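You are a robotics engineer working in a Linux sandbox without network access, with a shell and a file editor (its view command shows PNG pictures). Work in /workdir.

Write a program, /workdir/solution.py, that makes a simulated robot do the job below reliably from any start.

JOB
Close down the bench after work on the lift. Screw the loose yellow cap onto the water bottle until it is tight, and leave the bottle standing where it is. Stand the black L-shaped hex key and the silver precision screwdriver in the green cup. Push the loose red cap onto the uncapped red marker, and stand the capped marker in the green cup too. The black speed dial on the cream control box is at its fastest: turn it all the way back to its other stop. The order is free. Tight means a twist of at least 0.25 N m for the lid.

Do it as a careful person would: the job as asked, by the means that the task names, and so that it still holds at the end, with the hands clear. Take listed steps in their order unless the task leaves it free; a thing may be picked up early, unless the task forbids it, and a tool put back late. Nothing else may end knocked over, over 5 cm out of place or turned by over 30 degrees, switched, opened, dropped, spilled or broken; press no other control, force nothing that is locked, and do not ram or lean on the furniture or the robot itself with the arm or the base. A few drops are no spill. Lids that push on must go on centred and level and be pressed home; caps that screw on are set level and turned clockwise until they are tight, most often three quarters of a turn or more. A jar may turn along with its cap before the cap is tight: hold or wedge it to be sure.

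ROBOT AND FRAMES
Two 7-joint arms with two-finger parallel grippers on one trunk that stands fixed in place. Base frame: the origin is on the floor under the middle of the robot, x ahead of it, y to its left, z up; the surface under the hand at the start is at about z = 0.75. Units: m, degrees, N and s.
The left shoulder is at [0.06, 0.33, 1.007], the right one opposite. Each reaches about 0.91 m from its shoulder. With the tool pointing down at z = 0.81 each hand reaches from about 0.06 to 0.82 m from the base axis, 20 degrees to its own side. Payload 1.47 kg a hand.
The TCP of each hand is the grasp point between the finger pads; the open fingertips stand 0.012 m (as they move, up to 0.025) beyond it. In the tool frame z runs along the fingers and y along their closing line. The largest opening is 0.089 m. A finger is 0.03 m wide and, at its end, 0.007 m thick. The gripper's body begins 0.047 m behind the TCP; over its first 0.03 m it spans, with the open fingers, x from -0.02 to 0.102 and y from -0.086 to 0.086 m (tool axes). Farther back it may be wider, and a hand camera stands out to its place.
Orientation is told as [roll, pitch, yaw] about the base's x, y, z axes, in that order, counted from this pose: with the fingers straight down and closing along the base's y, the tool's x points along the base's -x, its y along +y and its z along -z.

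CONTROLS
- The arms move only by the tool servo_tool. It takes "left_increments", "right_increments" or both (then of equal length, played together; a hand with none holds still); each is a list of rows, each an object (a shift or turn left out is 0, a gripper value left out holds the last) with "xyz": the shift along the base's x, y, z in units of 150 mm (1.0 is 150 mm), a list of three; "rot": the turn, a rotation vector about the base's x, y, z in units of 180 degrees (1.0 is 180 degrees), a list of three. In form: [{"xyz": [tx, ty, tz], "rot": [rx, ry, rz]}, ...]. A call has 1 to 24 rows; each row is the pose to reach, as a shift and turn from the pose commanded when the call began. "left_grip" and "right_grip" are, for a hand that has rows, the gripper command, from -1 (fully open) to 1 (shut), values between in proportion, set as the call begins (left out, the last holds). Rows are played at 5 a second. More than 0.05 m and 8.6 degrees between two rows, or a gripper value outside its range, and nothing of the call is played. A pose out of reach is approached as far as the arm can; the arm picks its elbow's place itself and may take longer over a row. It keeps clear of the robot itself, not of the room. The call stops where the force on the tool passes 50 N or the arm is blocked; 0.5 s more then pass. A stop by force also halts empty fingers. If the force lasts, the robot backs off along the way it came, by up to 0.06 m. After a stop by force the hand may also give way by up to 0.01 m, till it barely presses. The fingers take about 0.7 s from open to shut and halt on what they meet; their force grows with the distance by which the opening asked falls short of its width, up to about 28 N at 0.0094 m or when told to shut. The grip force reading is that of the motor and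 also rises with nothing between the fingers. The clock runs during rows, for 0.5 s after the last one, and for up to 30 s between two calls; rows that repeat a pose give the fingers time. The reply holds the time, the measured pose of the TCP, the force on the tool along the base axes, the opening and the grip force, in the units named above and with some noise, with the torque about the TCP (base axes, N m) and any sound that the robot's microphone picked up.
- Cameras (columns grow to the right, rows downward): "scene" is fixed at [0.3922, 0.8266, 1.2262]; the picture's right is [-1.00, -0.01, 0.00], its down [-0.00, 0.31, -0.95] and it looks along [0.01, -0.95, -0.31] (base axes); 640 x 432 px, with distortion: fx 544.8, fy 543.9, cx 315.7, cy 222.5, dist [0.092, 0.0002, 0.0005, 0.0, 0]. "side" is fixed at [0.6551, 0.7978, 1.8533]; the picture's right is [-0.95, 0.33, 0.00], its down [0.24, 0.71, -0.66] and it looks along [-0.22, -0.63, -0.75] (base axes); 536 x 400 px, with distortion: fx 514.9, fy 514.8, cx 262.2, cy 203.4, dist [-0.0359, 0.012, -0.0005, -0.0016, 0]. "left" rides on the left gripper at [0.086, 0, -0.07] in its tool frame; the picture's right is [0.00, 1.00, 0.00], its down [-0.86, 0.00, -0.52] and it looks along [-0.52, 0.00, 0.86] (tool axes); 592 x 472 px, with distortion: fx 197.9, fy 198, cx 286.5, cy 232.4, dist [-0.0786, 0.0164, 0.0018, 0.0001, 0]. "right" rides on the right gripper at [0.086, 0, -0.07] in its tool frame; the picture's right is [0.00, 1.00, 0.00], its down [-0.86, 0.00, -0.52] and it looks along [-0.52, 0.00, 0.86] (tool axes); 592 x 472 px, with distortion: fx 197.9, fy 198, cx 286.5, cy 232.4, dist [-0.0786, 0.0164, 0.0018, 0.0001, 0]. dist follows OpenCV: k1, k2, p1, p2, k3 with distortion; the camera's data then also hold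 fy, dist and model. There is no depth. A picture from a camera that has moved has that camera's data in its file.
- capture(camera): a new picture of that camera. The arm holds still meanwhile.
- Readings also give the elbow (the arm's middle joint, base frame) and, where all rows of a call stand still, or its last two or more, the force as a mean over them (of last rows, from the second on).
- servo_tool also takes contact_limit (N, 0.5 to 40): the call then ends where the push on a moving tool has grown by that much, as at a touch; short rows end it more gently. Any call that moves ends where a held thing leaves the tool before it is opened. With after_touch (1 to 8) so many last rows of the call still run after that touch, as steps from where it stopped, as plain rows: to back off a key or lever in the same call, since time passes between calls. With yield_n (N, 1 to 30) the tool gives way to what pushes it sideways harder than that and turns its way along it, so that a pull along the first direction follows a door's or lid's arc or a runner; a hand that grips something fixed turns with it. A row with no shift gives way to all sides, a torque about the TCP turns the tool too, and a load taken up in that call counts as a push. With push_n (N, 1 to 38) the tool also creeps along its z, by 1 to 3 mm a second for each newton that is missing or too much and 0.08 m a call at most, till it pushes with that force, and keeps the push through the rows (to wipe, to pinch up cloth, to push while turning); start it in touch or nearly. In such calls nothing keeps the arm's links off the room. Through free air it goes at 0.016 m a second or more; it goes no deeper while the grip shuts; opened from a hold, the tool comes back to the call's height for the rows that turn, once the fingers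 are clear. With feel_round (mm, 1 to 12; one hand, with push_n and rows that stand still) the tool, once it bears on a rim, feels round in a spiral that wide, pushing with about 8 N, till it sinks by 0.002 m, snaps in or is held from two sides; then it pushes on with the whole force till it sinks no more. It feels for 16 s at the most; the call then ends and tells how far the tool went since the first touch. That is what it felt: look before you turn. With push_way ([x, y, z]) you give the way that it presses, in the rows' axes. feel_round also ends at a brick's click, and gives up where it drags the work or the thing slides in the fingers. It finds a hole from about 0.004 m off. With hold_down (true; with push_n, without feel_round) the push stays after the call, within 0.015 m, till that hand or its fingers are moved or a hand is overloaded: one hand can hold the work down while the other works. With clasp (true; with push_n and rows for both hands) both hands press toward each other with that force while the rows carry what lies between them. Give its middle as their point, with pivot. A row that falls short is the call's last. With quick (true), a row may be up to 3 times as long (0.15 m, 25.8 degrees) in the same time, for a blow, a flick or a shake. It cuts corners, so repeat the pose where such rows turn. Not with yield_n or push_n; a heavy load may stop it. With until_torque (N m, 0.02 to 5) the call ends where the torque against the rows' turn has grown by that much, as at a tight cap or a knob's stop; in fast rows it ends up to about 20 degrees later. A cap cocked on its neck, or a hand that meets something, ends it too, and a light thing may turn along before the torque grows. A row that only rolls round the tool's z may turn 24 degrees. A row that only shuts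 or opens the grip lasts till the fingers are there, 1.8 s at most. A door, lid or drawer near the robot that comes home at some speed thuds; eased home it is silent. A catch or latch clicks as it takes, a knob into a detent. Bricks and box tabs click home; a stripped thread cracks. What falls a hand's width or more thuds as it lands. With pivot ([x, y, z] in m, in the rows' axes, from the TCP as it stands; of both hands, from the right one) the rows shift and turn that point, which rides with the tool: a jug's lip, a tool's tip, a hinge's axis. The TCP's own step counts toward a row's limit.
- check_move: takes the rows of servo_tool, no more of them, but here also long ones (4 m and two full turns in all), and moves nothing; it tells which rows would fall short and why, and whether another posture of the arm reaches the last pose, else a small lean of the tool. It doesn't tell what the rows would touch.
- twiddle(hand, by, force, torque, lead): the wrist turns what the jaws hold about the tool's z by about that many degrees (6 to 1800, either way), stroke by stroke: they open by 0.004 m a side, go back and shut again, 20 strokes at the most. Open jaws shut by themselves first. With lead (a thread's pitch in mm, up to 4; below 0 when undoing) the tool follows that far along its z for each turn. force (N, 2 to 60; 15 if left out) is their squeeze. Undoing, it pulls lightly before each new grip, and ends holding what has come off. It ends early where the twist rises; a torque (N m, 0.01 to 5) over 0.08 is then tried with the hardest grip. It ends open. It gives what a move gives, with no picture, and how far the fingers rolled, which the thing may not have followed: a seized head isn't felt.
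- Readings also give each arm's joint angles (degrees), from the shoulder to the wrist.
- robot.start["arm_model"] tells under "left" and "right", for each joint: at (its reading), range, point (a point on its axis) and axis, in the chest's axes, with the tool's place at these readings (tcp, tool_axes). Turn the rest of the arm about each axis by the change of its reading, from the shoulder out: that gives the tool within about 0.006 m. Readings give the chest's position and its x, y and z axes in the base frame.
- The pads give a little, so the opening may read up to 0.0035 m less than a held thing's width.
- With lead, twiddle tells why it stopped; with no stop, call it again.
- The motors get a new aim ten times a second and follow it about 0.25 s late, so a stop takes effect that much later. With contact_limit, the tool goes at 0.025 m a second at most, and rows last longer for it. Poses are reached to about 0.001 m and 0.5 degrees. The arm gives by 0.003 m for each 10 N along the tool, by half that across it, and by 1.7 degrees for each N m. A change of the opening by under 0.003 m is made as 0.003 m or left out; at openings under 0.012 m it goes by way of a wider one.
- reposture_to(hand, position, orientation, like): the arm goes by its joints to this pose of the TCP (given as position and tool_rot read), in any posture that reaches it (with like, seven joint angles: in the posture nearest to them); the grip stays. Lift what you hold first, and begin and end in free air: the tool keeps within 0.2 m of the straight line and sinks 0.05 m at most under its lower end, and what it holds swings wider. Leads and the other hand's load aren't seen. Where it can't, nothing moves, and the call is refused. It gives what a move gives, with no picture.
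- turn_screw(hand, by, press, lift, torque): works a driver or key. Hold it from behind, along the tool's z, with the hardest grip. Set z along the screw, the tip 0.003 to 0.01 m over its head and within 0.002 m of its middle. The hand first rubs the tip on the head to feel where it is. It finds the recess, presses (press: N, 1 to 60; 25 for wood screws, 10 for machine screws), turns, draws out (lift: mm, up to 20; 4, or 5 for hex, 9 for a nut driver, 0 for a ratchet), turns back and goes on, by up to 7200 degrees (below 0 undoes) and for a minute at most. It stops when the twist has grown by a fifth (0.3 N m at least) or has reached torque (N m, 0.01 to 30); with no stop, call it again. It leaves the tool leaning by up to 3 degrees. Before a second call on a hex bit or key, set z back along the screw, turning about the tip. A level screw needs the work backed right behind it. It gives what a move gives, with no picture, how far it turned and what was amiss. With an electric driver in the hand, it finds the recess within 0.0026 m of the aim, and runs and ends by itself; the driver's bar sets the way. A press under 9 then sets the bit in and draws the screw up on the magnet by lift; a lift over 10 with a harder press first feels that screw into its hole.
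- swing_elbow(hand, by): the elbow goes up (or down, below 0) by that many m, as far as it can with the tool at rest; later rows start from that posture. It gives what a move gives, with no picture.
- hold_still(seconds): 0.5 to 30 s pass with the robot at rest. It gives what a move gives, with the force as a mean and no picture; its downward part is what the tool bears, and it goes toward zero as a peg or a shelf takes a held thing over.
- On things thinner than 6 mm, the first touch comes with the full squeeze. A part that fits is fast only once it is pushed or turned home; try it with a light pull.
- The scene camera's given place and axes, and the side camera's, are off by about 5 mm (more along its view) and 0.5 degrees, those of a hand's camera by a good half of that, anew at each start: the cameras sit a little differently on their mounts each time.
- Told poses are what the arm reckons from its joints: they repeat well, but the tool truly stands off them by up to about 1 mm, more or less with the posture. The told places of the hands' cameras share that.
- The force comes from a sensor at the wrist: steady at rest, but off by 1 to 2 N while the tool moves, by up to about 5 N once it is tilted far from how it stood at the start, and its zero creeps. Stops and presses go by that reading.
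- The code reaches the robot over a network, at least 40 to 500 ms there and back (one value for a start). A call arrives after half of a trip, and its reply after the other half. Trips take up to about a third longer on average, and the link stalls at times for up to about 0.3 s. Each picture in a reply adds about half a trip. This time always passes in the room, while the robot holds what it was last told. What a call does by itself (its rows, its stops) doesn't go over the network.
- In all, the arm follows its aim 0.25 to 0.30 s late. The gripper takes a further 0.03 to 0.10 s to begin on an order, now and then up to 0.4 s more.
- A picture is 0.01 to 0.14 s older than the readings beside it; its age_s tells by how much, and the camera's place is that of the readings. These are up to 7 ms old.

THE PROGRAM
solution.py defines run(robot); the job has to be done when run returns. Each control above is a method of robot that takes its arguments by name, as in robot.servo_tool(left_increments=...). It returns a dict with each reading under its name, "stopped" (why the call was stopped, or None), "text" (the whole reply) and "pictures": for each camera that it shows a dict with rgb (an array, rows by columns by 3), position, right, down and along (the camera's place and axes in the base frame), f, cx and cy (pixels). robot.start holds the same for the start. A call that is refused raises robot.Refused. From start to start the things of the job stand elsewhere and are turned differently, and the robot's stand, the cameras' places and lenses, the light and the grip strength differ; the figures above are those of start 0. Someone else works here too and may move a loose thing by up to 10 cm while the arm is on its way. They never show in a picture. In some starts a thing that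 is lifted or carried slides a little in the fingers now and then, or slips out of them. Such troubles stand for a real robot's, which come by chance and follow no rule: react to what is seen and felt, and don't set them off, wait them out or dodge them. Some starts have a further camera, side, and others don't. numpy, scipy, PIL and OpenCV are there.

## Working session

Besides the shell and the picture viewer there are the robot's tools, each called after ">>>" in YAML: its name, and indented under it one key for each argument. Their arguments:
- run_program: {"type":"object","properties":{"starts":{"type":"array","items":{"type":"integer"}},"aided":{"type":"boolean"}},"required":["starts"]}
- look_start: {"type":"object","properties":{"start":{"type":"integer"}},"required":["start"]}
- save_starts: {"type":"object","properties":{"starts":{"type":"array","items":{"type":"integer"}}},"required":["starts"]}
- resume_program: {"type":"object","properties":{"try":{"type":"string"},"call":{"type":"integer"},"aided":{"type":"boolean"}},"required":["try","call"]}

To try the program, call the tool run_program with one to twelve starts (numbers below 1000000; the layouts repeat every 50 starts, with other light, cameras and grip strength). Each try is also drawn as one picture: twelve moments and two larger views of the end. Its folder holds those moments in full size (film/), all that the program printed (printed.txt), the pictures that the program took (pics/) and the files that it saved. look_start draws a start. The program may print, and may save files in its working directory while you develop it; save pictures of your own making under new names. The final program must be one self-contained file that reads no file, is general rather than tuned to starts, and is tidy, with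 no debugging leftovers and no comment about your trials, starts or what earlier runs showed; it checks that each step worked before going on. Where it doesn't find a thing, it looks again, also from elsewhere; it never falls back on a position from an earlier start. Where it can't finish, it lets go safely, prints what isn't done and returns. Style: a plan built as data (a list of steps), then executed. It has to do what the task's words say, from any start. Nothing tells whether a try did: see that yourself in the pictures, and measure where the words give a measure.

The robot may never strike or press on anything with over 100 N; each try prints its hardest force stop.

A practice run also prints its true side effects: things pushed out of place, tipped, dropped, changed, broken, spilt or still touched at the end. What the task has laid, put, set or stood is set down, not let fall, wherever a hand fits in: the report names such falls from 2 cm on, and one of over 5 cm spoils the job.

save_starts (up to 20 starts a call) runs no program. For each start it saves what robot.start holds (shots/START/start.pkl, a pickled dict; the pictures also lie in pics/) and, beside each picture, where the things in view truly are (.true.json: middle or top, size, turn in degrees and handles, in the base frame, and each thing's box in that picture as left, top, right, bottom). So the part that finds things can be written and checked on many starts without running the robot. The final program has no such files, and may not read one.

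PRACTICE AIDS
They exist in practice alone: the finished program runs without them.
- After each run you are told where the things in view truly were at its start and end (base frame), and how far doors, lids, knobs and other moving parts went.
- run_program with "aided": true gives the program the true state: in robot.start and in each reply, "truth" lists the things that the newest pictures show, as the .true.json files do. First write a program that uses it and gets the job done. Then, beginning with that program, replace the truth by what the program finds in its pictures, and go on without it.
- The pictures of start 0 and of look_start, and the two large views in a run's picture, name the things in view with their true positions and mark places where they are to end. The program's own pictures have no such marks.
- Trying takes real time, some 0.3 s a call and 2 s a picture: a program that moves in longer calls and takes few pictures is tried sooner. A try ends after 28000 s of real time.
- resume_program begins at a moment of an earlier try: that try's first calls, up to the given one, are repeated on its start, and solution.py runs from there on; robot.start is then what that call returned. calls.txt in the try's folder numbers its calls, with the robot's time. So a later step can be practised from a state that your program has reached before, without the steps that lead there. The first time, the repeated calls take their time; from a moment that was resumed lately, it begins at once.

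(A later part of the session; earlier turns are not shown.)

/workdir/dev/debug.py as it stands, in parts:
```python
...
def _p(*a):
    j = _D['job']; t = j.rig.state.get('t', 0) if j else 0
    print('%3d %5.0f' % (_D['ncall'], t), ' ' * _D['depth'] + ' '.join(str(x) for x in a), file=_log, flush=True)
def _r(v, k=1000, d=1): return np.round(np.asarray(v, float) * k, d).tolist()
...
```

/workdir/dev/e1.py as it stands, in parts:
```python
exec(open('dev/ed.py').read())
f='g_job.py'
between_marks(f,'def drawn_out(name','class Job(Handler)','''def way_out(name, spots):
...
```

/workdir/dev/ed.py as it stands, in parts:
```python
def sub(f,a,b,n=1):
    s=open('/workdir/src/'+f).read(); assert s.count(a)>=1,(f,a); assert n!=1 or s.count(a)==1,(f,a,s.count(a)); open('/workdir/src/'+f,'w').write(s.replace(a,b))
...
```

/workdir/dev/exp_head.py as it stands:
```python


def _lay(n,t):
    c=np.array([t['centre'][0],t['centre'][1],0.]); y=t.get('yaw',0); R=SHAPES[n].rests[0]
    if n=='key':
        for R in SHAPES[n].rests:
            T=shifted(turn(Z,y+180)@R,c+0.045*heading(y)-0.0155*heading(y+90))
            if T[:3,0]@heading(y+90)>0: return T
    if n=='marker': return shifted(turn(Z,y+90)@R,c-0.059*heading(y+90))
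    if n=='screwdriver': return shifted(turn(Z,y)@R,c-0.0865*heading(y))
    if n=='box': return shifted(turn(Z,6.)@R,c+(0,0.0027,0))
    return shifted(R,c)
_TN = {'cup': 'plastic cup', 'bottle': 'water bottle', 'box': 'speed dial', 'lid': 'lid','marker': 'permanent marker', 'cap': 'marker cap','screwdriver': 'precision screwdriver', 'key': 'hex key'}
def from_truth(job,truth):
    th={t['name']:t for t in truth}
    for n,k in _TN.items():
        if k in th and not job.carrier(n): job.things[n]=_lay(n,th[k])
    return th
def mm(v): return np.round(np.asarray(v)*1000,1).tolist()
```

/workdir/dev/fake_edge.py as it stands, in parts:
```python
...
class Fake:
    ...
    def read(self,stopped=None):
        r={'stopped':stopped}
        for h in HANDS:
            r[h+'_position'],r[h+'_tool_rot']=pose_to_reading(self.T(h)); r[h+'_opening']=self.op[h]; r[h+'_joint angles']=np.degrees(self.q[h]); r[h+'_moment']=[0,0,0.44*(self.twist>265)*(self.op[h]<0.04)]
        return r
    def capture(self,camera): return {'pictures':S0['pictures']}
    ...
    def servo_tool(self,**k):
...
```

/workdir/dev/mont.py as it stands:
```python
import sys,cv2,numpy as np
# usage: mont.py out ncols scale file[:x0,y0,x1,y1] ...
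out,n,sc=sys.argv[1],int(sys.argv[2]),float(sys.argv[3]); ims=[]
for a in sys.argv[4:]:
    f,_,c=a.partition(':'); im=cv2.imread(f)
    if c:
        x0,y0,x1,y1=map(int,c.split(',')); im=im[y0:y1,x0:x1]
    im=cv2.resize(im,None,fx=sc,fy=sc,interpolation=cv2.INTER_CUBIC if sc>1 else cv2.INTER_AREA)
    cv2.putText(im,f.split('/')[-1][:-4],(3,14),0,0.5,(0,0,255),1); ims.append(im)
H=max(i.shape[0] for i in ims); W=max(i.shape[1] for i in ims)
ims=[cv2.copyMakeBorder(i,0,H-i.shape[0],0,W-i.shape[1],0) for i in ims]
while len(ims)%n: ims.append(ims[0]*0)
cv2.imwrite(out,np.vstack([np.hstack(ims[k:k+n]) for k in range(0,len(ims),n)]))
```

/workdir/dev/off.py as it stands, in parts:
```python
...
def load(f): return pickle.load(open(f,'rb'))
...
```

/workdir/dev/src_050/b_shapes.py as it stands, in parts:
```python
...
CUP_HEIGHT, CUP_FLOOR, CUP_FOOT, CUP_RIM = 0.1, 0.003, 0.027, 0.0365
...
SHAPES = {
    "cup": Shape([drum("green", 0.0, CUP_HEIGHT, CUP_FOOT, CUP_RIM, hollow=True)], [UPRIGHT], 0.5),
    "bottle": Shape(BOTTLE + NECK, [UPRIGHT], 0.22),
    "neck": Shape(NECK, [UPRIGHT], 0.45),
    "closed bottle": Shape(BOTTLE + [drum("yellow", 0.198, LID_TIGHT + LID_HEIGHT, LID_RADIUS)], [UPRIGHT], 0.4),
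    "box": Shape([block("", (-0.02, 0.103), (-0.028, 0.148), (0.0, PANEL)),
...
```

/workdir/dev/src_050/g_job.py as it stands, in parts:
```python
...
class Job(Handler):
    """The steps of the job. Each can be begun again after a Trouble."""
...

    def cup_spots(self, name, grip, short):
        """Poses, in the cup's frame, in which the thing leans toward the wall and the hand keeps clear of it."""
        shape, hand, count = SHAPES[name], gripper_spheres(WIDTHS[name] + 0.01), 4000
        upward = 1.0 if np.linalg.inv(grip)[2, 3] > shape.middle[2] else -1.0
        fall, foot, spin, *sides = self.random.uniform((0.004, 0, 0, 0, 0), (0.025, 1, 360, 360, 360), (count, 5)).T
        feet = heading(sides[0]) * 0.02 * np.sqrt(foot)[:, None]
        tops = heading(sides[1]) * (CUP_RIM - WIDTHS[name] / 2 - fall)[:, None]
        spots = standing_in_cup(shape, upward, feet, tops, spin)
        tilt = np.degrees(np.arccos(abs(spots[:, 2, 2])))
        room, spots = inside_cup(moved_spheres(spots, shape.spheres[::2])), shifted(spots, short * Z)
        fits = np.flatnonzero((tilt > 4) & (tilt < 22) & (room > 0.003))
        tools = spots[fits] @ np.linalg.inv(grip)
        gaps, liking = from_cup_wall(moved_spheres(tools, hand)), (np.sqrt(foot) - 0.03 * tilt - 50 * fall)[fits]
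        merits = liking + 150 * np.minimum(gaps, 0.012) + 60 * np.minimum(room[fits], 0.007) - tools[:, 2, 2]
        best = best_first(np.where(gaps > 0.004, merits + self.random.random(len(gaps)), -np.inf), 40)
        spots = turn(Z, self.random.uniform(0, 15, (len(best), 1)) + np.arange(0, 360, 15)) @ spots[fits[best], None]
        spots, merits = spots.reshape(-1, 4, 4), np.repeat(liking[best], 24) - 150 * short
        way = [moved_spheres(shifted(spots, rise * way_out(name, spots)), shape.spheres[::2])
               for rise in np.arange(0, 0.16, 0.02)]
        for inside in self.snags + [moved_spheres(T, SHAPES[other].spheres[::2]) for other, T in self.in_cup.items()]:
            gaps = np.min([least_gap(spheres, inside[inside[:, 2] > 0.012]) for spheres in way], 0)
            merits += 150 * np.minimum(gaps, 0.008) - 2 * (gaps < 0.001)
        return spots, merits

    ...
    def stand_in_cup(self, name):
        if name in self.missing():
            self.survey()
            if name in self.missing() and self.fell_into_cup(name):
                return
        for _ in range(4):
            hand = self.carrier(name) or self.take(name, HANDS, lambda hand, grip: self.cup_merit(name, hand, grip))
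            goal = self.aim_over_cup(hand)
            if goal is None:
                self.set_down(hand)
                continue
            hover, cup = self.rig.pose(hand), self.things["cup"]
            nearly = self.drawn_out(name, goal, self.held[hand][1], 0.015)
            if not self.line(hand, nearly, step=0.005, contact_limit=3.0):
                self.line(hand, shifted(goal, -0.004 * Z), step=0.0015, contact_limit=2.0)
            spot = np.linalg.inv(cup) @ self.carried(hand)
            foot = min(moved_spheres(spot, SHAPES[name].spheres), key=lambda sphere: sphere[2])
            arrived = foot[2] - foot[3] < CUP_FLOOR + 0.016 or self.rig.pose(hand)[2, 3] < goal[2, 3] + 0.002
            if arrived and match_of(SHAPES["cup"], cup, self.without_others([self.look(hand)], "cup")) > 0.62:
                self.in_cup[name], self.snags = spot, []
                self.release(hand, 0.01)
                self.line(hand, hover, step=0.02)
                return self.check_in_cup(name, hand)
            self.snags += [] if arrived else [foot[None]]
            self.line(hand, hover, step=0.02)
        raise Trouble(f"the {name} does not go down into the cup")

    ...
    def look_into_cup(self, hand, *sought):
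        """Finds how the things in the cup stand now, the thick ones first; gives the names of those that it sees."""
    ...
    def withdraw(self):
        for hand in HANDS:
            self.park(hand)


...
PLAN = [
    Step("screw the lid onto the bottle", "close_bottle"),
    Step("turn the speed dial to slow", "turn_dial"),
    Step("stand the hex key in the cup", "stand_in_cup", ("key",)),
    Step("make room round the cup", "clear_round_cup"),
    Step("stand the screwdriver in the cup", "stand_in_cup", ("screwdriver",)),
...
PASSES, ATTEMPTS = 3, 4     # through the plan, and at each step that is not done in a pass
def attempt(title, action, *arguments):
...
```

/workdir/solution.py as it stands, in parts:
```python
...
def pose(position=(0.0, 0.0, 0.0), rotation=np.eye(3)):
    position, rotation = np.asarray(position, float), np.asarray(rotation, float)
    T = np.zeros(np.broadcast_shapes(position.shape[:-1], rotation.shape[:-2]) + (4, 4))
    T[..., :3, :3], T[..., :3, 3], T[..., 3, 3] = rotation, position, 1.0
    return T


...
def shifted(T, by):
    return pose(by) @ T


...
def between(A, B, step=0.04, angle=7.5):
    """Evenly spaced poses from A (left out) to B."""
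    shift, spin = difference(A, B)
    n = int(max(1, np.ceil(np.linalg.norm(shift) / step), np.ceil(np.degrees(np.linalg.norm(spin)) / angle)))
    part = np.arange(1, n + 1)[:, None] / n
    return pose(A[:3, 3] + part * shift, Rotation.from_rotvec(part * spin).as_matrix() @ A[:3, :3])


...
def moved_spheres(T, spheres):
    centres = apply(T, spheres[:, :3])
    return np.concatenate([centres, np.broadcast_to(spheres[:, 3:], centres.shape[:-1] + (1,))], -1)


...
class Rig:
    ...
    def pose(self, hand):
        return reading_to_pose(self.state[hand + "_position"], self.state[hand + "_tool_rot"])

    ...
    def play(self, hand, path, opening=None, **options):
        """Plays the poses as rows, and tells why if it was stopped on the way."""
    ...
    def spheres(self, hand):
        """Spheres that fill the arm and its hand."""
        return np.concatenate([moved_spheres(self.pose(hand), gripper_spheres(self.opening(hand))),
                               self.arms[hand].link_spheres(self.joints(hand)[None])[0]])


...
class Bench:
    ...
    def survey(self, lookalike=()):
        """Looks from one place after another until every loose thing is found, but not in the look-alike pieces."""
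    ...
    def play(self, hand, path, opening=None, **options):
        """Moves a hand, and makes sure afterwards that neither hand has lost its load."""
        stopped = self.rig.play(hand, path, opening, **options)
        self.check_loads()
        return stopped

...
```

View /workdir/dev/m.png

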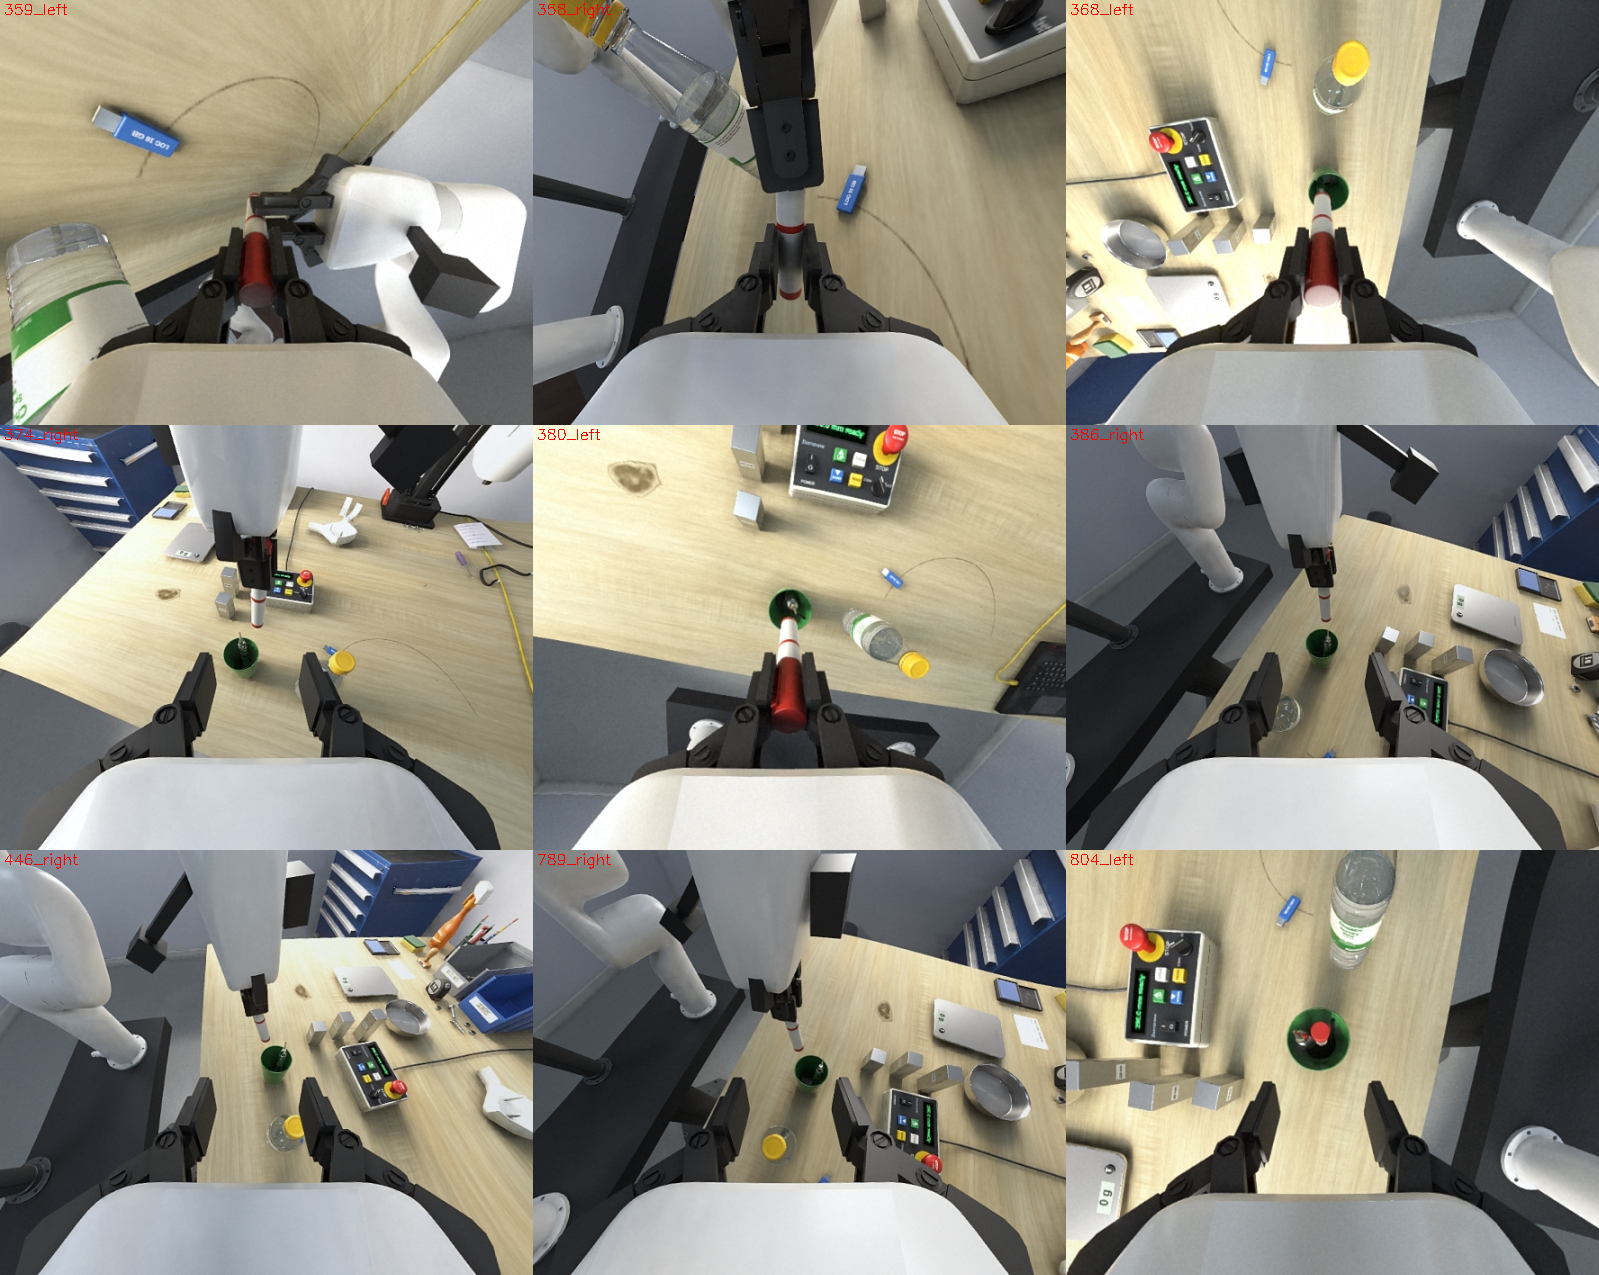

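```bash
cd /workdir; rm -rf dev/src_053; cp -r src dev/src_053; python3 - <<'E'
exec(open('dev/ed.py').read())
sub('g_job.py','''    def cup_spots(self, name, grip, short):''','''    def deep_enough(self, foot):
        """Whether a thing with this lowest sphere stands in the cup; after snags it may rest on what lies in there."""
        return foot[2] - foot[3] < CUP_FLOOR + min(0.016 + 0.005 * len(self.snags), 0.027)

    def cup_spots(self, name, grip, short):''')
sub('g_job.py','''        for inside in self.snags + [moved_spheres(T, SHAPES[other].spheres[::2]) for other, T in self.in_cup.items()]:
''','''        snags = [foot[None] for foot in self.snags if not self.deep_enough(foot)]
        for inside in snags + [moved_spheres(T, SHAPES[other].spheres[::2]) for other, T in self.in_cup.items()]:
''')
sub('g_job.py','''arrived = foot[2] - foot[3] < CUP_FLOOR + 0.016 or''','''arrived = self.deep_enough(foot) or''')
sub('g_job.py','''self.snags += [] if arrived else [foot[None]]''','''self.snags += [] if arrived else [foot]''')
E
cat >> dev/debug.py <<'E'
_de = Job.deep_enough
def _de2(s, foot):
    r = _de(s, foot)
    if not any(foot is f for f in s.snags): _p('foot', _r(foot[:2], 1000, 0), 'height %.1f' % (1e3 * (foot[2] - foot[3] - CUP_FLOOR)), r, 'snags', len(s.snags))
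    return r
Job.deep_enough = _de2
E
cat > dev/h40.py <<'E'

class _Proxy:
    def __init__(s, robot, start): s._r, s.start = robot, start
    def __getattr__(s, n): return getattr(s._r, n)
def _run(robot):
    S = _pk.load(open('/workdir/shots/1040/start.pkl', 'rb'))
    row = [{"xyz": [0, 0, 0]}] * 5
    robot.servo_tool(left_increments=row, right_increments=row, left_grip=-1, right_grip=-1)
    a, b = robot.capture(camera='left'), robot.capture(camera='right')
    job = Job(_Proxy(robot, {**S, **b, 'pictures': {**a['pictures'], **b['pictures']}}))
    job.random = np.random.default_rng(SEED)
    job.loose = ['cup', 'box', 'closed bottle', 'marker', 'cap']
    job.rig.play('right', between(job.rig.pose('right'), shifted(job.rig.pose('right'), 0.1 * Z), 0.03))
    job.survey()
    job.loose += ['key', 'screwdriver']
    SD, KEY, _ = _pk.load(open('/workdir/dev/s40.pkl', 'rb'))
    job.in_cup = {'screwdriver': SD, 'key': KEY}
    print(job.look_into_cup('right'))
    for step in PLAN[-2:]:
        for _ in range(ATTEMPTS):
            if attempt(step.title, getattr(job, step.action), *step.arguments): print('done', step.title); break
            attempt('get free', job.recover)
    job.withdraw()
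SEED = 1
E
./build.sh dev; cat dev/h40.py >> solution.py; grep -n '"closed bottle"' src/b_shapes.py | head -3
```

```text
88:    "closed bottle": Shape(BOTTLE + [drum("yellow", 0.198, LID_TIGHT + LID_HEIGHT, LID_RADIUS)], [UPRIGHT], 0.4),
```

>>> resume_program:
  try: "053_start1040"
  call: 277
  aided: true

```text
start 1040: the program ran to its end; ended at 727 s after 80 calls; force stops 1, the hardest at 50 N; side effects: none; picture: runs/055_start1040/film.png
truly, at the start (base frame, m): water bottle middle [0.498, 0.034, 0.856], turned 170.0 degrees; hex key middle [0.479, 0.33, 0.752], turned -13.0 degrees; plastic cup middle [0.508, 0.198, 0.8], turned 138.0 degrees; permanent marker middle [0.449, 0.1, 0.759], turned -90.0 degrees; precision screwdriver middle [0.327, -0.073, 0.759], turned -73.0 degrees; speed dial middle [0.742, 0.097, 0.804], turned to 70.0 degrees (shut 0.0, open 70.0); marker cap middle [0.37, 0.261, 0.773], turned -90.0 degrees
truly, at the end (base frame, m): water bottle middle [0.499, 0.034, 0.856], turned 171.0 degrees; hex key middle [0.513, 0.191, 0.797], turned 94.0 degrees; plastic cup middle [0.508, 0.198, 0.8], turned 138.0 degrees; permanent marker middle [0.449, 0.1, 0.759], turned -90.0 degrees; precision screwdriver middle [0.521, 0.198, 0.837], turned -28.0 degrees; speed dial middle [0.742, 0.097, 0.804], turned to 0.0 degrees (shut 0.0, open 70.0); lid middle [0.499, 0.034, 0.96], turned -27.0 degrees; marker cap middle [0.37, 0.261, 0.773], turned -90.0 degrees; usb stick middle [0.614, -0.017, 0.754], turned -20.0 degrees; short test block middle [0.65, 0.3, 0.787], turned -93.0 degrees; probe button middle [0.741, 0.14, 0.798], slid to -0.0 (shut 0.0, open 0.003); down button middle [0.737, 0.173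, 0.798], slid to -0.0 (shut 0.0, open 0.003); power switch middle [0.742, 0.218, 0.798], turned to 20.0 degrees (shut 0.0, open 20.0); cycle button middle [0.77, 0.143, 0.798], slid to -0.0 (shut 0.0, open 0.003); up button middle [0.766, 0.176, 0.798], slid to -0.0 (shut 0.0, open 0.003); emergency stop middle [0.801, 0.103, 0.815], slid to 0.0 (shut 0.0, open 0.007)
truly, parts that move: speed dial turns from 0 (shut) to 70 (open) degrees: 70 at the start, -0 to 70 on the way, 0 at the end; power switch turns from 0 (shut) to 20 (open) degrees: 20 at the start, 20 to 20 on the way, 20 at the end; down button slides from 0 (shut) to 3 (open) mm: -0 at the start, -0 to -0 on the way, -0 at the end; probe button slides from 0 (shut) to 3 (open) mm: -0 at the start, -0 to -0 on the way, -0 at the end; up button slides from 0 (shut) to 3 (open) mm: -0 at the start, -0 to -0 on the way, -0 at the end; ctrl key slides from 0 (shut) to 2 (open) mm: -0 at the start, -0 to -0 on the way, -0 at the end; backtick key slides from 0 (shut) to 2 (open) mm: -0 at the start, -0 to -0 on the way, -0 at the end; tab key slides from 0 (shut) to 2 (open) mm: -0 at the start, -0 to -0 on the way, -0 at the end
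Traceback (most recent call last):
  File "solution.py", line 2549, in run
    try: _run(robot)
         ~~~~^^^^^^^
  File "solution.py", line 2576, in _run
    print(job.look_into_cup('right'))
          ~~~~~~~~~~~~~~~~~^^^^^^^^^
  File "solution.py", line 2342, in look_into_cup
    mouth = at(self.locate("cup"), (0, 0, CUP_HEIGHT))
               ~~~~~~~~~~~^^^^^^^
  File "solution.py", line 1292, in locate
    raise Trouble(f"the {name} is not to be seen")
<run_path>.Trouble: the cup is not to be seen
```

```bash
cd /workdir; cat runs/055_start1040/log.txt | cut -c1-200 | head -60; ls runs/055_start1040 | tr '\n' ' '
```

```text
  1   553 survey
  1   553  get_clear left
  2   553  NO ROUTE left 1
  8   563    . repost l None [-1.0, 0.0, 1.0, -0.0, -0.0, 0.0, 0.0]
 14   570    . repost r None [1.0, -0.0, -1.0, 1.0, 0.0, -0.0, -0.0]
 41   635   found cup None (true [0.508, 0.198, 0.8])
 41   635   found box None (true [0.742, 0.097, 0.804])
 41   635   found closed bottle None (true [0.499, 0.034, 0.856])
 41   635   found marker None (true [0.449, 0.1, 0.759])
 41   635   found cap None (true [0.37, 0.261, 0.773])
 41   635   clutter 12211 top [[1.18, -0.46], [1.2, -0.14], [0.67, 0.05], [0.36, 0.1], [0.31, 0.1], [0.31, 0.09], [0.31, -0.28], [0.32, -0.29], [0.79, -0.54], [0.99, -0.57], [1.03, -0.57], [1.12, -0.5
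 41   635 survey
 77   727   found cup None (true [0.508, 0.198, 0.8])
 77   727   found box None (true [0.742, 0.097, 0.804])
 77   727   found closed bottle None (true [0.499, 0.034, 0.856])
 77   727   found marker None (true [0.449, 0.1, 0.759])
 77   727   found cap None (true [0.37, 0.261, 0.773])
 77   727   found key None (true [0.513, 0.191, 0.797])
 77   727   found screwdriver None (true [0.521, 0.198, 0.837])
 77   727   clutter 12211 top [[1.18, -0.46], [1.2, -0.14], [0.67, 0.05], [0.36, 0.1], [0.31, 0.1], [0.31, 0.09], [0.31, -0.28], [0.32, -0.29], [0.79, -0.54], [0.99, -0.57], [1.03, -0.57], [1.12, -0.5
 77   727 Traceback (most recent call last):
  File "solution.py", line 2549, in run
    try: _run(robot)
         ~~~~^^^^^^^
  File "solution.py", line 2576, in _run
    print(job.look_into_cup('right'))
          ~~~~~~~~~~~~~~~~~^^^^^^^^^
  File "solution.py", line 2342, in look_into_cup
    mouth = at(self.locate("cup"), (0, 0, CUP_HEIGHT))
               ~~~~~~~~~~~^^^^^^^
  File "solution.py", line 1292, in locate
    raise Trouble(f"the {name} is not to be seen")
<run_path>.Trouble: the cup is not to be seen

 77   727 END wall 784 cpu 80
calls.txt clutter.pkl film film.png log.txt o000.jpg o005.jpg o011.jpg o017.jpg o020.jpg o023.jpg o026.jpg o029.jpg o032.jpg o035.jpg o038.jpg o041.jpg o044.jpg o047.jpg o050.jpg o053.jpg o056.jpg o059.jpg o062.jpg o065.jpg o068.jpg o071.jpg o074.jpg o077.jpg o900.jpg pics printed.txt s000.pkl s005.pkl s011.pkl s017.pkl s020.pkl s023.pkl s026.pkl s029.pkl s032.pkl s035.pkl s038.pkl s041.pkl s044.pkl s047.pkl s050.pkl s053.pkl s056.pkl s059.pkl s062.pkl s065.pkl s068.pkl s071.pkl s074.pkl s077.pkl s900.pkl solution.py 
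```

```bash
cd /workdir; R=runs/055_start1040; python3 dev/mont.py dev/m.png 3 0.42 $R/o000.jpg $R/o900.jpg $R/o005.jpg $R/o011.jpg $R/o017.jpg $R/o020.jpg; grep -n "def find_bench_top" -A42 src/c_vision.py; grep -n "def find_mount" -A32 src/c_vision.py
```

```text
502:def find_bench_top(views):
503-    """The convex outline of the bare wood in front of the robot; the things on it can part it into pieces."""
504-    grid = level_grid((0.1, 1.2, -1.0, 1.0), TABLE, 0.005)
505-    clutter, trusted = np.swapaxes([view.at_points("clutter", grid) for view in views], 0, 1)
506-    wood = (np.sum(np.where(clutter < 0.3, 1, -2) * (trusted > 0.9), 0) > 0).astype(np.uint8)
507-    labels, count = ndimage.label(cv2.morphologyEx(wood, cv2.MORPH_OPEN, np.ones((7, 7), np.uint8)))
508-    sizes = np.bincount(labels[abs(grid[..., 1]) < 0.5], minlength=count + 1)[1:]
509-    large = np.isin(labels, 1 + np.flatnonzero(sizes > 0.04 * sizes.max()))
510-    hull = cv2.convexHull(grid[large][:, :2].astype(np.float32))
511-    return cv2.approxPolyDP(hull, 0.004, True)[:, 0].astype(float)
512-
513-
514-def find_clutter(views):
515-    """Points that fill whatever else stands on the bench: the places through which no view sees bare wood."""
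516-    grid = level_grid(BENCH, TABLE, 0.006)
517-    tops = np.full(grid.shape[:2], -1.0, np.float32)
518-    for height in np.arange(0.004, 0.22, 0.008):
519-        clutter, trusted = np.swapaxes([view.at_points("clutter", grid + height * Z) for view in views], 0, 1)
520-        solid = ((trusted > 0.9).sum(0) >= 3) & (np.where(trusted > 0.9, clutter, 1.0).min(0) > 0.45)
521-        tops[cv2.morphologyEx(solid.astype(np.uint8), cv2.MORPH_OPEN, np.ones((2, 2), np.uint8)) > 0] = height
522-    tops = cv2.dilate(tops, np.ones((3, 3), np.uint8))
523-    return np.concatenate([grid[tops >= height] + height * Z for height in np.arange(0.0035, 0.22, 0.008)])
524-
525-
526-def fence_of(top):
527-    """Points over the left and right ends of the bare bench top, beyond which anything may stand."""
528-    feet = np.concatenate([np.linspace(a, b, 2 + int(np.linalg.norm(b - a) / 0.012))
529-                           for a, b in zip(top, np.roll(top, -1, 0)) if abs(b - a)[0] > 0.5 * abs(b - a)[1]])
530-    feet = np.pad(feet[(abs(feet[:, 1]) > 0.5) & (feet[:, 0] < BENCH[1])], ((0, 0), (0, 1)))
531-    return np.concatenate([feet + (TABLE + height) * Z for height in np.arange(0.0, 0.25, 0.012)])
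532-
533-
534-def dial_angle(box, view):
535-    """Where the dial's white pointer stands, in degrees from the middle of its swing."""
536-    along, across = np.meshgrid(np.linspace(0.004, 0.011, 8), (-0.0027, -0.0005, 0.0005, 0.0027))
537-    strip = np.stack([along, across, np.full_like(along, DIAL_TOP)], -1).reshape(-1, 3)
538-    angles = np.arange(-50.0, 50.5, 1.0)
539-    nudges = np.pad(list(itertools.product(np.arange(-0.0012, 0.0013, 0.0003), repeat=2)), ((0, 0), (0, 1)))
540-    points = apply(box @ pose(nudges)[:, None] @ turn(Z, angles), strip)
541-    light = sample(view.rgb.mean(2) * view.seen, view.project(points)).reshape(points.shape[:2] + along.shape)
542-    contrast = (light[:, :, 1:3].mean(2) - light[:, :, ::3].max(2)).mean(-1)
543-    contrast = (contrast * np.exp(-np.sum(nudges ** 2, 1) / 0.003 ** 2)[:, None]).max(0)
544-    return angles[contrast.argmax()] if contrast.max() > 12 else None
58:def find_mount(pictures, mount, opening):
59-    """Corrects a hand camera's place in the tool frame by where its pictures show the open fingers."""
60-    start, end, outward = np.swapaxes(FINGER_EDGES, 0, 1)
61-    edge = np.linspace(start, end, 8) + (0, opening / 2, fingertip(opening))
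62-    points, along, outward = (np.concatenate([a, a * (1, -1, 1)]).reshape(-1, 3)
63-                              for a in np.broadcast_arrays(edge, unit(end - start), outward))
64-
65-    def pixels(shift, nudge=0.0):
66-        return through_lens(pictures[0], (points + nudge - mount[:3, 3] - shift[..., None, :]) @ mount[:3, :3])
67-
68-    zero = np.zeros(3)
69-    normal = unit(pixels(zero, 1e-4 * along) - pixels(zero))[:, ::-1] * (1, -1)
70-    normal *= np.sign(np.sum(normal * (pixels(zero, 1e-4 * outward) - pixels(zero)), 1))[:, None]
71-    grey = np.max([picture["rgb"].mean(2) for picture in pictures], 0)
72-    shifts = np.array(list(itertools.product(np.arange(-0.01, 0.0101, 0.001), repeat=3)))
73-    tried = pixels(shifts)
74-    contrast = sample(np.sqrt(grey), tried + 1.5 * normal) - sample(np.sqrt(grey), tried - 1.5 * normal)
75-    shift = shifts[contrast.sum(1).argmax()]
76-    across = np.arange(-3, 3.01, 0.25)
77-    for _ in range(2):
78-        profile = sample(grey, pixels(shift)[:, None] + across[:, None] * normal[:, None])
79-        dark, light = profile[:, :3].mean(1, keepdims=True), profile[:, -3:].mean(1, keepdims=True)
80-        covered = np.clip((light - profile) / np.maximum(light - dark, 1), 0, 1).sum(1, keepdims=True)
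81-        found = pixels(shift) + (across[0] + 0.25 * (covered - 0.5)) * normal
82-        sharp = (light - dark)[:, 0] > 30
83-        shift = least_squares(lambda s: np.r_[np.sum((pixels(s) - found) * normal, 1) * sharp / 0.3, s / 0.004],
84-                              shift, loss="soft_l1", x_scale=1e-3).x
85-    return shifted(mount, shift)
86-
87-
88-def gripper_outlines(opening):
89-    """Convex pieces, in the tool frame, that cover what the hand hides from its own camera."""
90-    tip, half = fingertip(opening), opening / 2
```

View /workdir/dev/m.png

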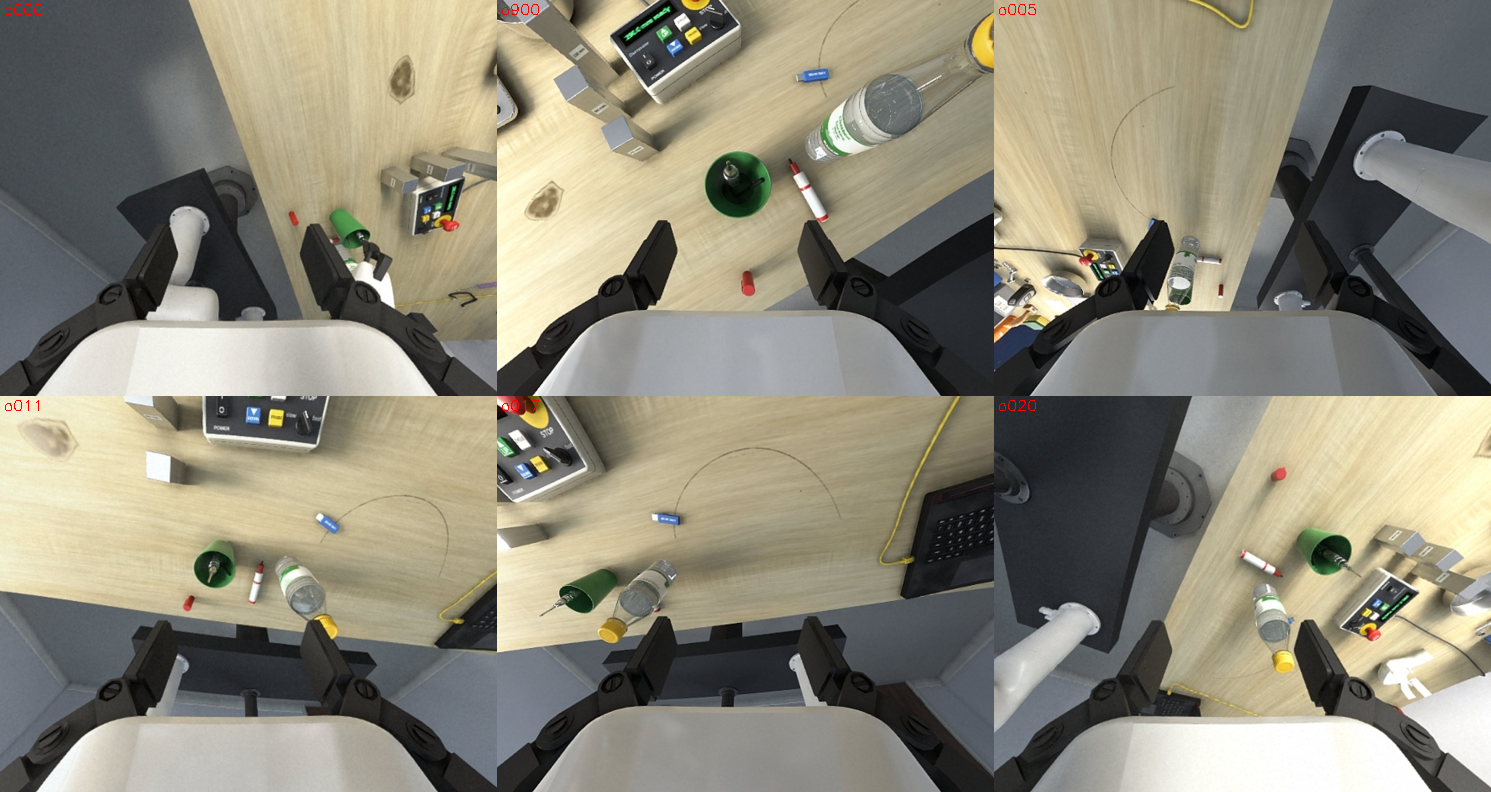

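```bash
cd /workdir; sed -n 1,57p src/c_vision.py; sed -n 100,260p src/c_vision.py; cat dev/off.py; python3 - <<'E'
import pickle,sys,numpy as np
exec(open('dev/off.py').read())
for n in ('000','900','005','011','017','020'):
    d=load('runs/055_start1040/s%s.pkl'%n); print(n,d['stance'][0],d['job']['wood'],{h:mm(m[:3,3]) for h,m in d['job']['mounts'].items()} if 'mounts' in d['job'] else None, mm(d['stance'][2][:3,3]))
E
```

```text
# ---------------------------------------------------------------- pictures

BENCH = (0.2, 0.92, -0.62, 0.62)        # the part of the bench that is searched: x from, to, y from, to
WITHIN_REACH = 0.9                      # from the base axis
WOOD = np.array([1.1, 1.0, 0.78])       # the hue of the bench top, to which each picture is balanced
GREY_CUES = ("pale", "label", "steel", "clutter")
NOISE = 0.6                             # of a cue in one pixel, allowing for the errors that neighbours share


def ramp(value, zero, one):
    return np.clip((value - zero) / (one - zero), 0.0, 1.0).astype(np.float32)


def disc(size):
    return cv2.getStructuringElement(cv2.MORPH_ELLIPSE, (size, size))


def through_lens(picture, points):
    """Pixels of points that are given in the camera's own axes."""
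    depth = np.maximum(points[..., 2], 0.005)
    x, y = np.clip(points[..., 0] / depth, -3, 3), np.clip(points[..., 1] / depth, -3, 3)
    k1, k2, p1, p2, k3 = picture.get("dist", np.zeros(5))
    r2 = x * x + y * y
    radial = 1 + r2 * (k1 + r2 * (k2 + r2 * k3))
    u = x * radial + 2 * p1 * x * y + p2 * (r2 + 2 * x * x)
    v = y * radial + p1 * (r2 + 2 * y * y) + 2 * p2 * x * y
    fx, fy = picture["f"], picture.get("fy", picture["f"])
    return np.stack([fx * u + picture["cx"] - 0.5, fy * v + picture["cy"] - 0.5], -1)


def told_camera(picture):
    return frame(picture["position"], picture["along"], picture["right"])


def sample(image, pixels):
    return ndimage.map_coordinates(image, [pixels[..., 1], pixels[..., 0]], order=1)


def paint(canvas, pixels, value):
    hull = cv2.convexHull(np.round(np.clip(pixels, -4000, 4000) * 16).astype(np.int32))
    cv2.fillConvexPoly(canvas, hull, value, shift=4)


def area_of(pixels):
    return cv2.contourArea(cv2.convexHull(pixels.astype(np.float32)))


# Edges of a finger's outline: from, to (x, y outward of the pad, z from the tip) and which way is outside.
FINGER_EDGES = np.array([[(0.009, 0.0007, 0), (-0.009, 0.0007, 0), (0, -1, 1)],
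                         [(-0.0157, 0.0007, -0.006), (-0.0157, 0.0007, -0.028), (-1, -1, 0)],
                         [(0.016, 0.007, -0.004), (0.016, 0.007, -0.010), (0, 1, 0)],
                         [(0.016, 0.008, -0.021), (0.016, 0.008, -0.032), (0, 1, 0)],
                         [(0.014, 0.0037, 0), (0.014, 0.0057, 0), (0, 0, 1)]])



class View:
    """One picture with its camera's pose, its colour cues and the pixels in which they can be trusted."""

    def __init__(self, picture, camera, wood=WOOD, other_arm=()):
        self.picture, self.camera, self.inverse = picture, camera, np.linalg.inv(camera)
        self.rgb = picture["rgb"].astype(np.float32)
        self.unique, self.seen, self.backed = np.ones((3,) + self.rgb.shape[:2], np.uint8)
        self.wood, self.other_arm, self.maps = wood, other_arm, None

    def project(self, points):
        return through_lens(self.picture, points @ self.inverse[:3, :3].T + self.inverse[:3, 3])

    def depth(self, points):
        return (points - self.camera[:3, 3]) @ self.camera[:3, 2]

    def cover(self, pieces):
        mask = np.zeros_like(self.seen)
        for piece in pieces:
            if self.depth(piece).max() > 0.01:
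                paint(mask, self.project(piece), 1)
        return mask

    def hiding(self, alike=(), before=(), behind=()):
        """A copy of this view that allows for pieces like the thing sought, before it or behind it.

        A colour counts even where it may be hidden, but its absence does not; what is behind spoils only grey cues.
        """
        view = copy.copy(self)
        alike, before, behind = (1 - cv2.dilate(self.cover(pieces), np.ones((5, 5), np.uint8))
                                 for pieces in (alike, before, behind))
        view.unique, view.seen, view.backed = self.unique & alike, self.seen & alike & before, self.backed & behind
        return view

    def unglared(self, cue):
        """A copy of this view in which streaks of glare amid the cue have that cue too."""
        view, layer = copy.copy(self), self.cues()[cue]
        streaks = ramp(self.rgb[..., 0], 244, 252) * cv2.morphologyEx(layer, cv2.MORPH_CLOSE, disc(15))
        view.maps = {**self.maps, cue: np.maximum(layer, streaks)}
        return view

    def back_with(self, top):
        """Notes where the bench top, a convex outline, is the background: grey things stand out only there."""
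        picture, (rows, columns) = self.picture, self.seen.shape
        pixels = np.stack(np.meshgrid(np.arange(2.0, columns, 4), np.arange(2.0, rows, 4)), -1)
        lens = np.array([[picture["f"], 0, picture["cx"]], [0, picture.get("fy", picture["f"]), picture["cy"]], Z])
        rays = cv2.undistortPoints(pixels.reshape(-1, 1, 2), lens, np.array(picture.get("dist", np.zeros(5)), float))
        rays = np.pad(rays[:, 0], ((0, 0), (0, 1)), constant_values=1.0) @ self.camera[:3, :3].T
        spots = self.camera[:3, 3] + rays * ((TABLE - self.camera[2, 3]) / np.minimum(rays[:, 2:], -1e-6))
        inside = np.maximum(inset(top, spots), -0.1).reshape(pixels.shape[:2])
        self.backed = (cv2.resize(inside, (columns, rows)) > 0.001).astype(np.uint8)

    def trusted(self, cue):
        if cue in GREY_CUES:
            return (self.seen & self.backed).astype(np.float32)
        return (self.seen | self.unique & (self.cues()[cue] > 0.6) if cue else self.seen).astype(np.float32)

    def at_points(self, cue, points):
        """The cue, or with None the colour, where a grid of points is seen, and how far it is trusted there."""
        pixels = self.project(points).astype(np.float32)
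        trusted = cv2.remap(self.trusted(cue), pixels, None, cv2.INTER_LINEAR) * (self.depth(points) > 0.02)
        return cv2.remap(self.cues()[cue] if cue else self.rgb, pixels, None, cv2.INTER_LINEAR), trusted

    def wood_colour(self):
        """The hue of the bench top in this picture, or the one given if little of the bench is seen."""
        colours, seen = self.at_points(None, level_grid((0.33, 0.8, -0.45, 0.5), TABLE, 0.008))
        r, g, b = colours[seen > 0.9].T + 1
        woody = (r > g) & (g > b) & (r < 1.35 * g) & (b > 0.5 * g) & (r > 1.15 * b) & (g > 50) & (r < 252)
        if woody.sum() > 150:
            return np.array([np.median(r[woody] / g[woody]), 1.0, np.median(b[woody] / g[woody])])
        return self.wood

    def cues(self):
        """For each colour cue, how surely each pixel has it."""
        if self.maps is None:
            self.wood = self.wood_colour()
            r, g, b = np.moveaxis(self.rgb / (self.wood / WOOD).astype(np.float32), 2, 0)
            maps = {"red": ramp((r - g - abs(g - b)) / (r + 15), 0.08, 0.45),
                    "yellow": ramp((b + 8) / (np.minimum(r, g) + 8), 0.72, 0.48) * ramp(r / (g + 1), 0.85, 1.0),
                    "green": ramp((g - np.maximum(r, b)) / (g + 12), 0.04, 0.24),
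                    "blue": ramp((b - r) / (b + 25), 0.15, 0.35) * ramp(b / (g + 1), 1.0, 1.15)}
            maps["yellow"] *= ramp(g / (r + 1), 0.5, 0.62)
            plain = 1 - np.max(list(maps.values()), 0)
            glare = ramp(self.rgb[..., 0], 244, 252)
            grey = ramp((b + 6) / (r + 6), 0.79, 0.91) * plain
            woody = np.minimum(plain, 1 - grey * (1 - glare)) * self.seen * (g > 45) + 1e-4
            light = (g + 1) / (cv2.blur(woody * (g + 1), (41, 41)) / cv2.blur(woody, (41, 41)))
            dark = np.maximum(ramp(light, 0.86, 0.52), ramp(g, 45, 25)) * plain
            maps["pale"] = grey * ramp(light, 0.45, 0.7) * (1 - glare * ramp(self.rgb[..., 2], 250, 238))
            maps["label"] = np.maximum(maps["pale"], maps["green"])
            maps["steel"] = np.maximum(grey * (1 - glare), dark)
            maps["clutter"] = np.max([maps["steel"], maps["pale"], 1 - plain], 0)
            self.maps = maps
        return self.maps


def level_grid(region, height, step):
    x, y = np.meshgrid(np.arange(region[0], region[1], step), np.arange(region[2], region[3], step))
    return np.stack([x, y, np.full_like(x, height)], -1)


def inset(outline, points):
    """How far the points lie, seen from above, inside a convex counterclockwise outline."""
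    inward = unit(np.roll(outline, -1, 0) - outline)[:, ::-1] * (-1, 1)
    return (points[..., :2] @ inward.T - np.sum(outline * inward, 1)).min(-1)


def pieces_of(name, T):
    return [apply(T, part.outline) for part in SHAPES[name].parts]


# ---------------------------------------------------------------- finding things

class Patch:
    """The bit of a view round a thing, in which drawings of the thing are compared with the cues."""
    FINE = 4
    AMPLE = 30000       # so many pixels of a very near thing count as the whole of it

    def __init__(self, view, shape, T, blur):
        self.view, self.shape, self.blur = view, shape, blur
        points = apply(T, np.concatenate([part.outline for part in shape.parts if part.cue]))
        pixels = view.project(points)
        self.step = int(np.sqrt(np.prod(np.minimum(np.ptp(pixels, axis=0), 400)) / 9000)) + 1
        margin = (3 * blur + 4) * self.step
        self.low = np.maximum(pixels.min(0) - margin, 0).astype(int)
        self.size = ((np.minimum(pixels.max(0) + margin, view.seen.shape[::-1]) - self.low) // self.step).astype(int)
        self.pixel = self.step * view.depth(points.mean(0)) / view.picture["f"]
        self.usable = self.size.min() > 6 and view.depth(points).min() > 0.015
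        if self.usable:
            seen = np.array([self.cut(view.trusted(cue)) for cue in shape.cues])
            self.seen, drawn = seen * (1 - self.draw(T, shape.cues + ["clear"])[-1]), self.draw(T, shape.cues)
            reach = np.ones((2 * int(2 * blur + 2) + 1,) * 2, np.uint8)
            self.near = np.array([cv2.dilate((layer > 0).astype(np.uint8), reach) > 0 for layer in drawn])
            self.cues = self.smooth([self.cut(view.cues()[cue]) for cue in shape.cues])
            outlines = [[view.project(apply(T, part.outline)) for part in shape.parts if part.cue == cue]
                        for cue in shape.cues]
            whole = [min(sum(map(area_of, parts)), area_of(np.concatenate(parts))) for parts in outlines]
            self.shares = np.minimum((drawn * seen).sum((1, 2)) * self.step ** 2 / np.clip(whole, 1.0, self.AMPLE), 1.0)
            self.share = self.shares.mean()
            self.usable = self.share > 0.12

    def cut(self, image):
        (u, v), (w, h) = self.low, self.size * self.step
        return cv2.resize(image[v:v + h, u:u + w], tuple(self.size), interpolation=cv2.INTER_AREA)

    def smooth(self, layers):
        return np.array([cv2.GaussianBlur(layer, (0, 0), self.blur) for layer in layers * self.seen]) * self.near

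    def draw(self, T, cues):
        canvas = np.zeros(self.size[::-1] * self.FINE, np.uint8)
        parts = [part for part in self.shape.parts if part.cue in cues]
        eye = at(np.linalg.inv(T), self.view.camera[:3, 3])
        for part in sorted(parts, key=lambda part: -np.linalg.norm(part.outline.mean(0) - eye)):
            pixels = self.view.project(apply(T, part.outline))
            paint(canvas, (pixels - self.low + 0.5) * self.FINE / self.step - 0.5, cues.index(part.cue) + 1)
        return np.array([cv2.resize((canvas == k + 1).astype(np.float32), tuple(self.size),
                                    interpolation=cv2.INTER_AREA) for k in range(len(cues))])

    def misfit(self, T):
        return (self.smooth(self.draw(T, self.shape.cues)) - self.cues)[self.near]

"""Offline: rebuild the job and its views from the pickles of a dev run."""
import sys,pickle,json,glob,time
exec(''.join(open(f).read() for f in sorted(glob.glob('src/[a-z]_*.py'))))
exec(open('dev/exp_head.py').read())
def load(f): return pickle.load(open(f,'rb'))
S0=load('shots/0/start.pkl')
def rundir(r): return 'runs/'+r
def job_at(r,*ns):
    """job as it was at the last of the looks, and the views"""
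    ds=[load(rundir(r)+'/s%03d.pkl'%n) for n in ns]; d=ds[-1]
    class R: start={**S0,**d['state']}
    job=Job(R); job.__dict__.update(d['job']); job.rig.state.update(d['state'])
    job.truth={}
    for x in ds: job.truth.update(x['truth'])
    def st(s):
        if len(s)==5: return s
        h,pic,T,p=s; return (h,pic,T,p[:7],p[7:]) if h=='left' else (h,pic,T,p[7:14],p[:7]+p[14:])
    return job,[job.view(*st(x['stance'])) for x in ds]
def centre(name,T):
    if name=='box': return at(T,(0,-0.0027,0.054))
    if name=='capped marker': return at(T,(0,0,0.059))
    if name=='screwdriver': return at(T,(0,0,0.0865))
    if 'bottle' in name or name=='neck': return at(T,(0,0,0.1065))
    return at(T,SHAPES[name].middle)
_TN.update({'capped marker':'permanent marker','closed bottle':'water bottle','neck':'water bottle'})
def err(job,name,T):
    t=job.truth.get(_TN[name]); return None if t is None or T is None else mm(centre(name,T)-t['centre'])
def cue_image(v):
    m=v.cues(); im=np.zeros(v.rgb.shape,np.float32)
    for k,c in(('steel',(110,110,110)),('pale',(145,145,145)),('red',(0,0,255)),('yellow',(0,255,255)),('green',(0,200,0)),('blue',(255,60,0))): im+=m[k][...,None]*np.array(c)
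    im[v.backed==0]=im[v.backed==0]*0.7+(60,50,0); im[v.seen==0]=im[v.seen==0]*0.5+(80,0,80); return im.clip(0,255).astype(np.uint8)
def tile(v,items,size=380,cue=False,focus=0,pad=25):
    """crop round items[focus] with all items=(name,T) drawn"""
    im=cue_image(v) if cue else v.rgb[...,::-1].astype(np.uint8)
    p=v.project(apply(items[focus][1],SHAPES[items[focus][0]].outline)); p=np.clip(p,0,v.rgb.shape[1::-1]); c=(p.min(0)+p.max(0))/2; s=np.ptp(p,axis=0).max()+2*pad; k=size/s
    M=np.array([[k,0,size/2-k*c[0]],[0,k,size/2-k*c[1]]]); im=cv2.warpAffine(im,M,(size,size),flags=cv2.INTER_CUBIC)
    for j,(n,T) in enumerate(items):
        for piece in pieces_of(n,T):
            if v.depth(piece).min()>0.01:
                q=v.project(piece)@M[:,:2].T+M[:,2]; cv2.polylines(im,[cv2.convexHull(np.round(np.clip(q,-4000,4000)*16).astype(np.int32))],True,[(255,0,255),(255,255,0),(0,255,0)][j%3],1,cv2.LINE_AA,4)
    return im
def sheet(ims,n=4,out='dev/m.png'):
    ims=list(ims)
    while len(ims)%n: ims.append(ims[0]*0)
    cv2.imwrite(out,np.vstack([np.hstack(ims[k:k+n]) for k in range(0,len(ims),n)]))
def truth_of(i):
    th={}
    for f in glob.glob(f'shots/{i}/pics/*.true.json'):
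        for t in json.load(open(f))['things']: th[t['name']]=t
    return th
def looks_of(d): return sorted(int(f.split('/')[-1][1:-4]) for f in glob.glob(d+'/s*.pkl'))
000 left {'left': array([1.1 , 1.  , 0.78]), 'right': array([1.1 , 1.  , 0.78])} {'left': [2.4, 394.3, -10.3], 'right': [-125.0, 312.7, 109.5]} [332.5, 207.5, 1140.6]
900 right {'left': array([1.1 , 1.  , 0.78]), 'right': array([1.1 , 1.  , 0.78])} {'left': [2.4, 394.3, -10.3], 'right': [-125.0, 312.7, 109.5]} [375.6, -110.6, 1141.1]
005 right {'left': array([1.1 , 1.  , 0.78]), 'right': array([1.1 , 1.  , 0.78])} {'left': [2.4, 394.3, -10.3], 'right': [-125.0, 312.7, 109.5]} [419.9, -298.0, 1050.3]
011 left {'left': array([1.1 , 1.  , 0.78]), 'right': array([1.1 , 1.  , 0.78])} {'left': [2.4, 394.3, -10.3], 'right': [-125.0, 312.7, 109.5]} [550.2, 160.3, 1050.7]
017 right {'left': array([1.1 , 1.  , 0.78]), 'right': array([1.1 , 1.  , 0.78])} {'left': [2.4, 394.3, -10.3], 'right': [-125.0, 312.7, 109.5]} [549.9, -159.1, 1051.1]
020 left {'left': array([1.05752921, 1.        , 0.80872732]), 'right': array([1.05450106, 1.        , 0.81270057])} {'left': [2.4, 394.3, -10.3], 'right': [-125.0, 312.7, 109.5]} [359.7, 120.4, 1049.8]
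```

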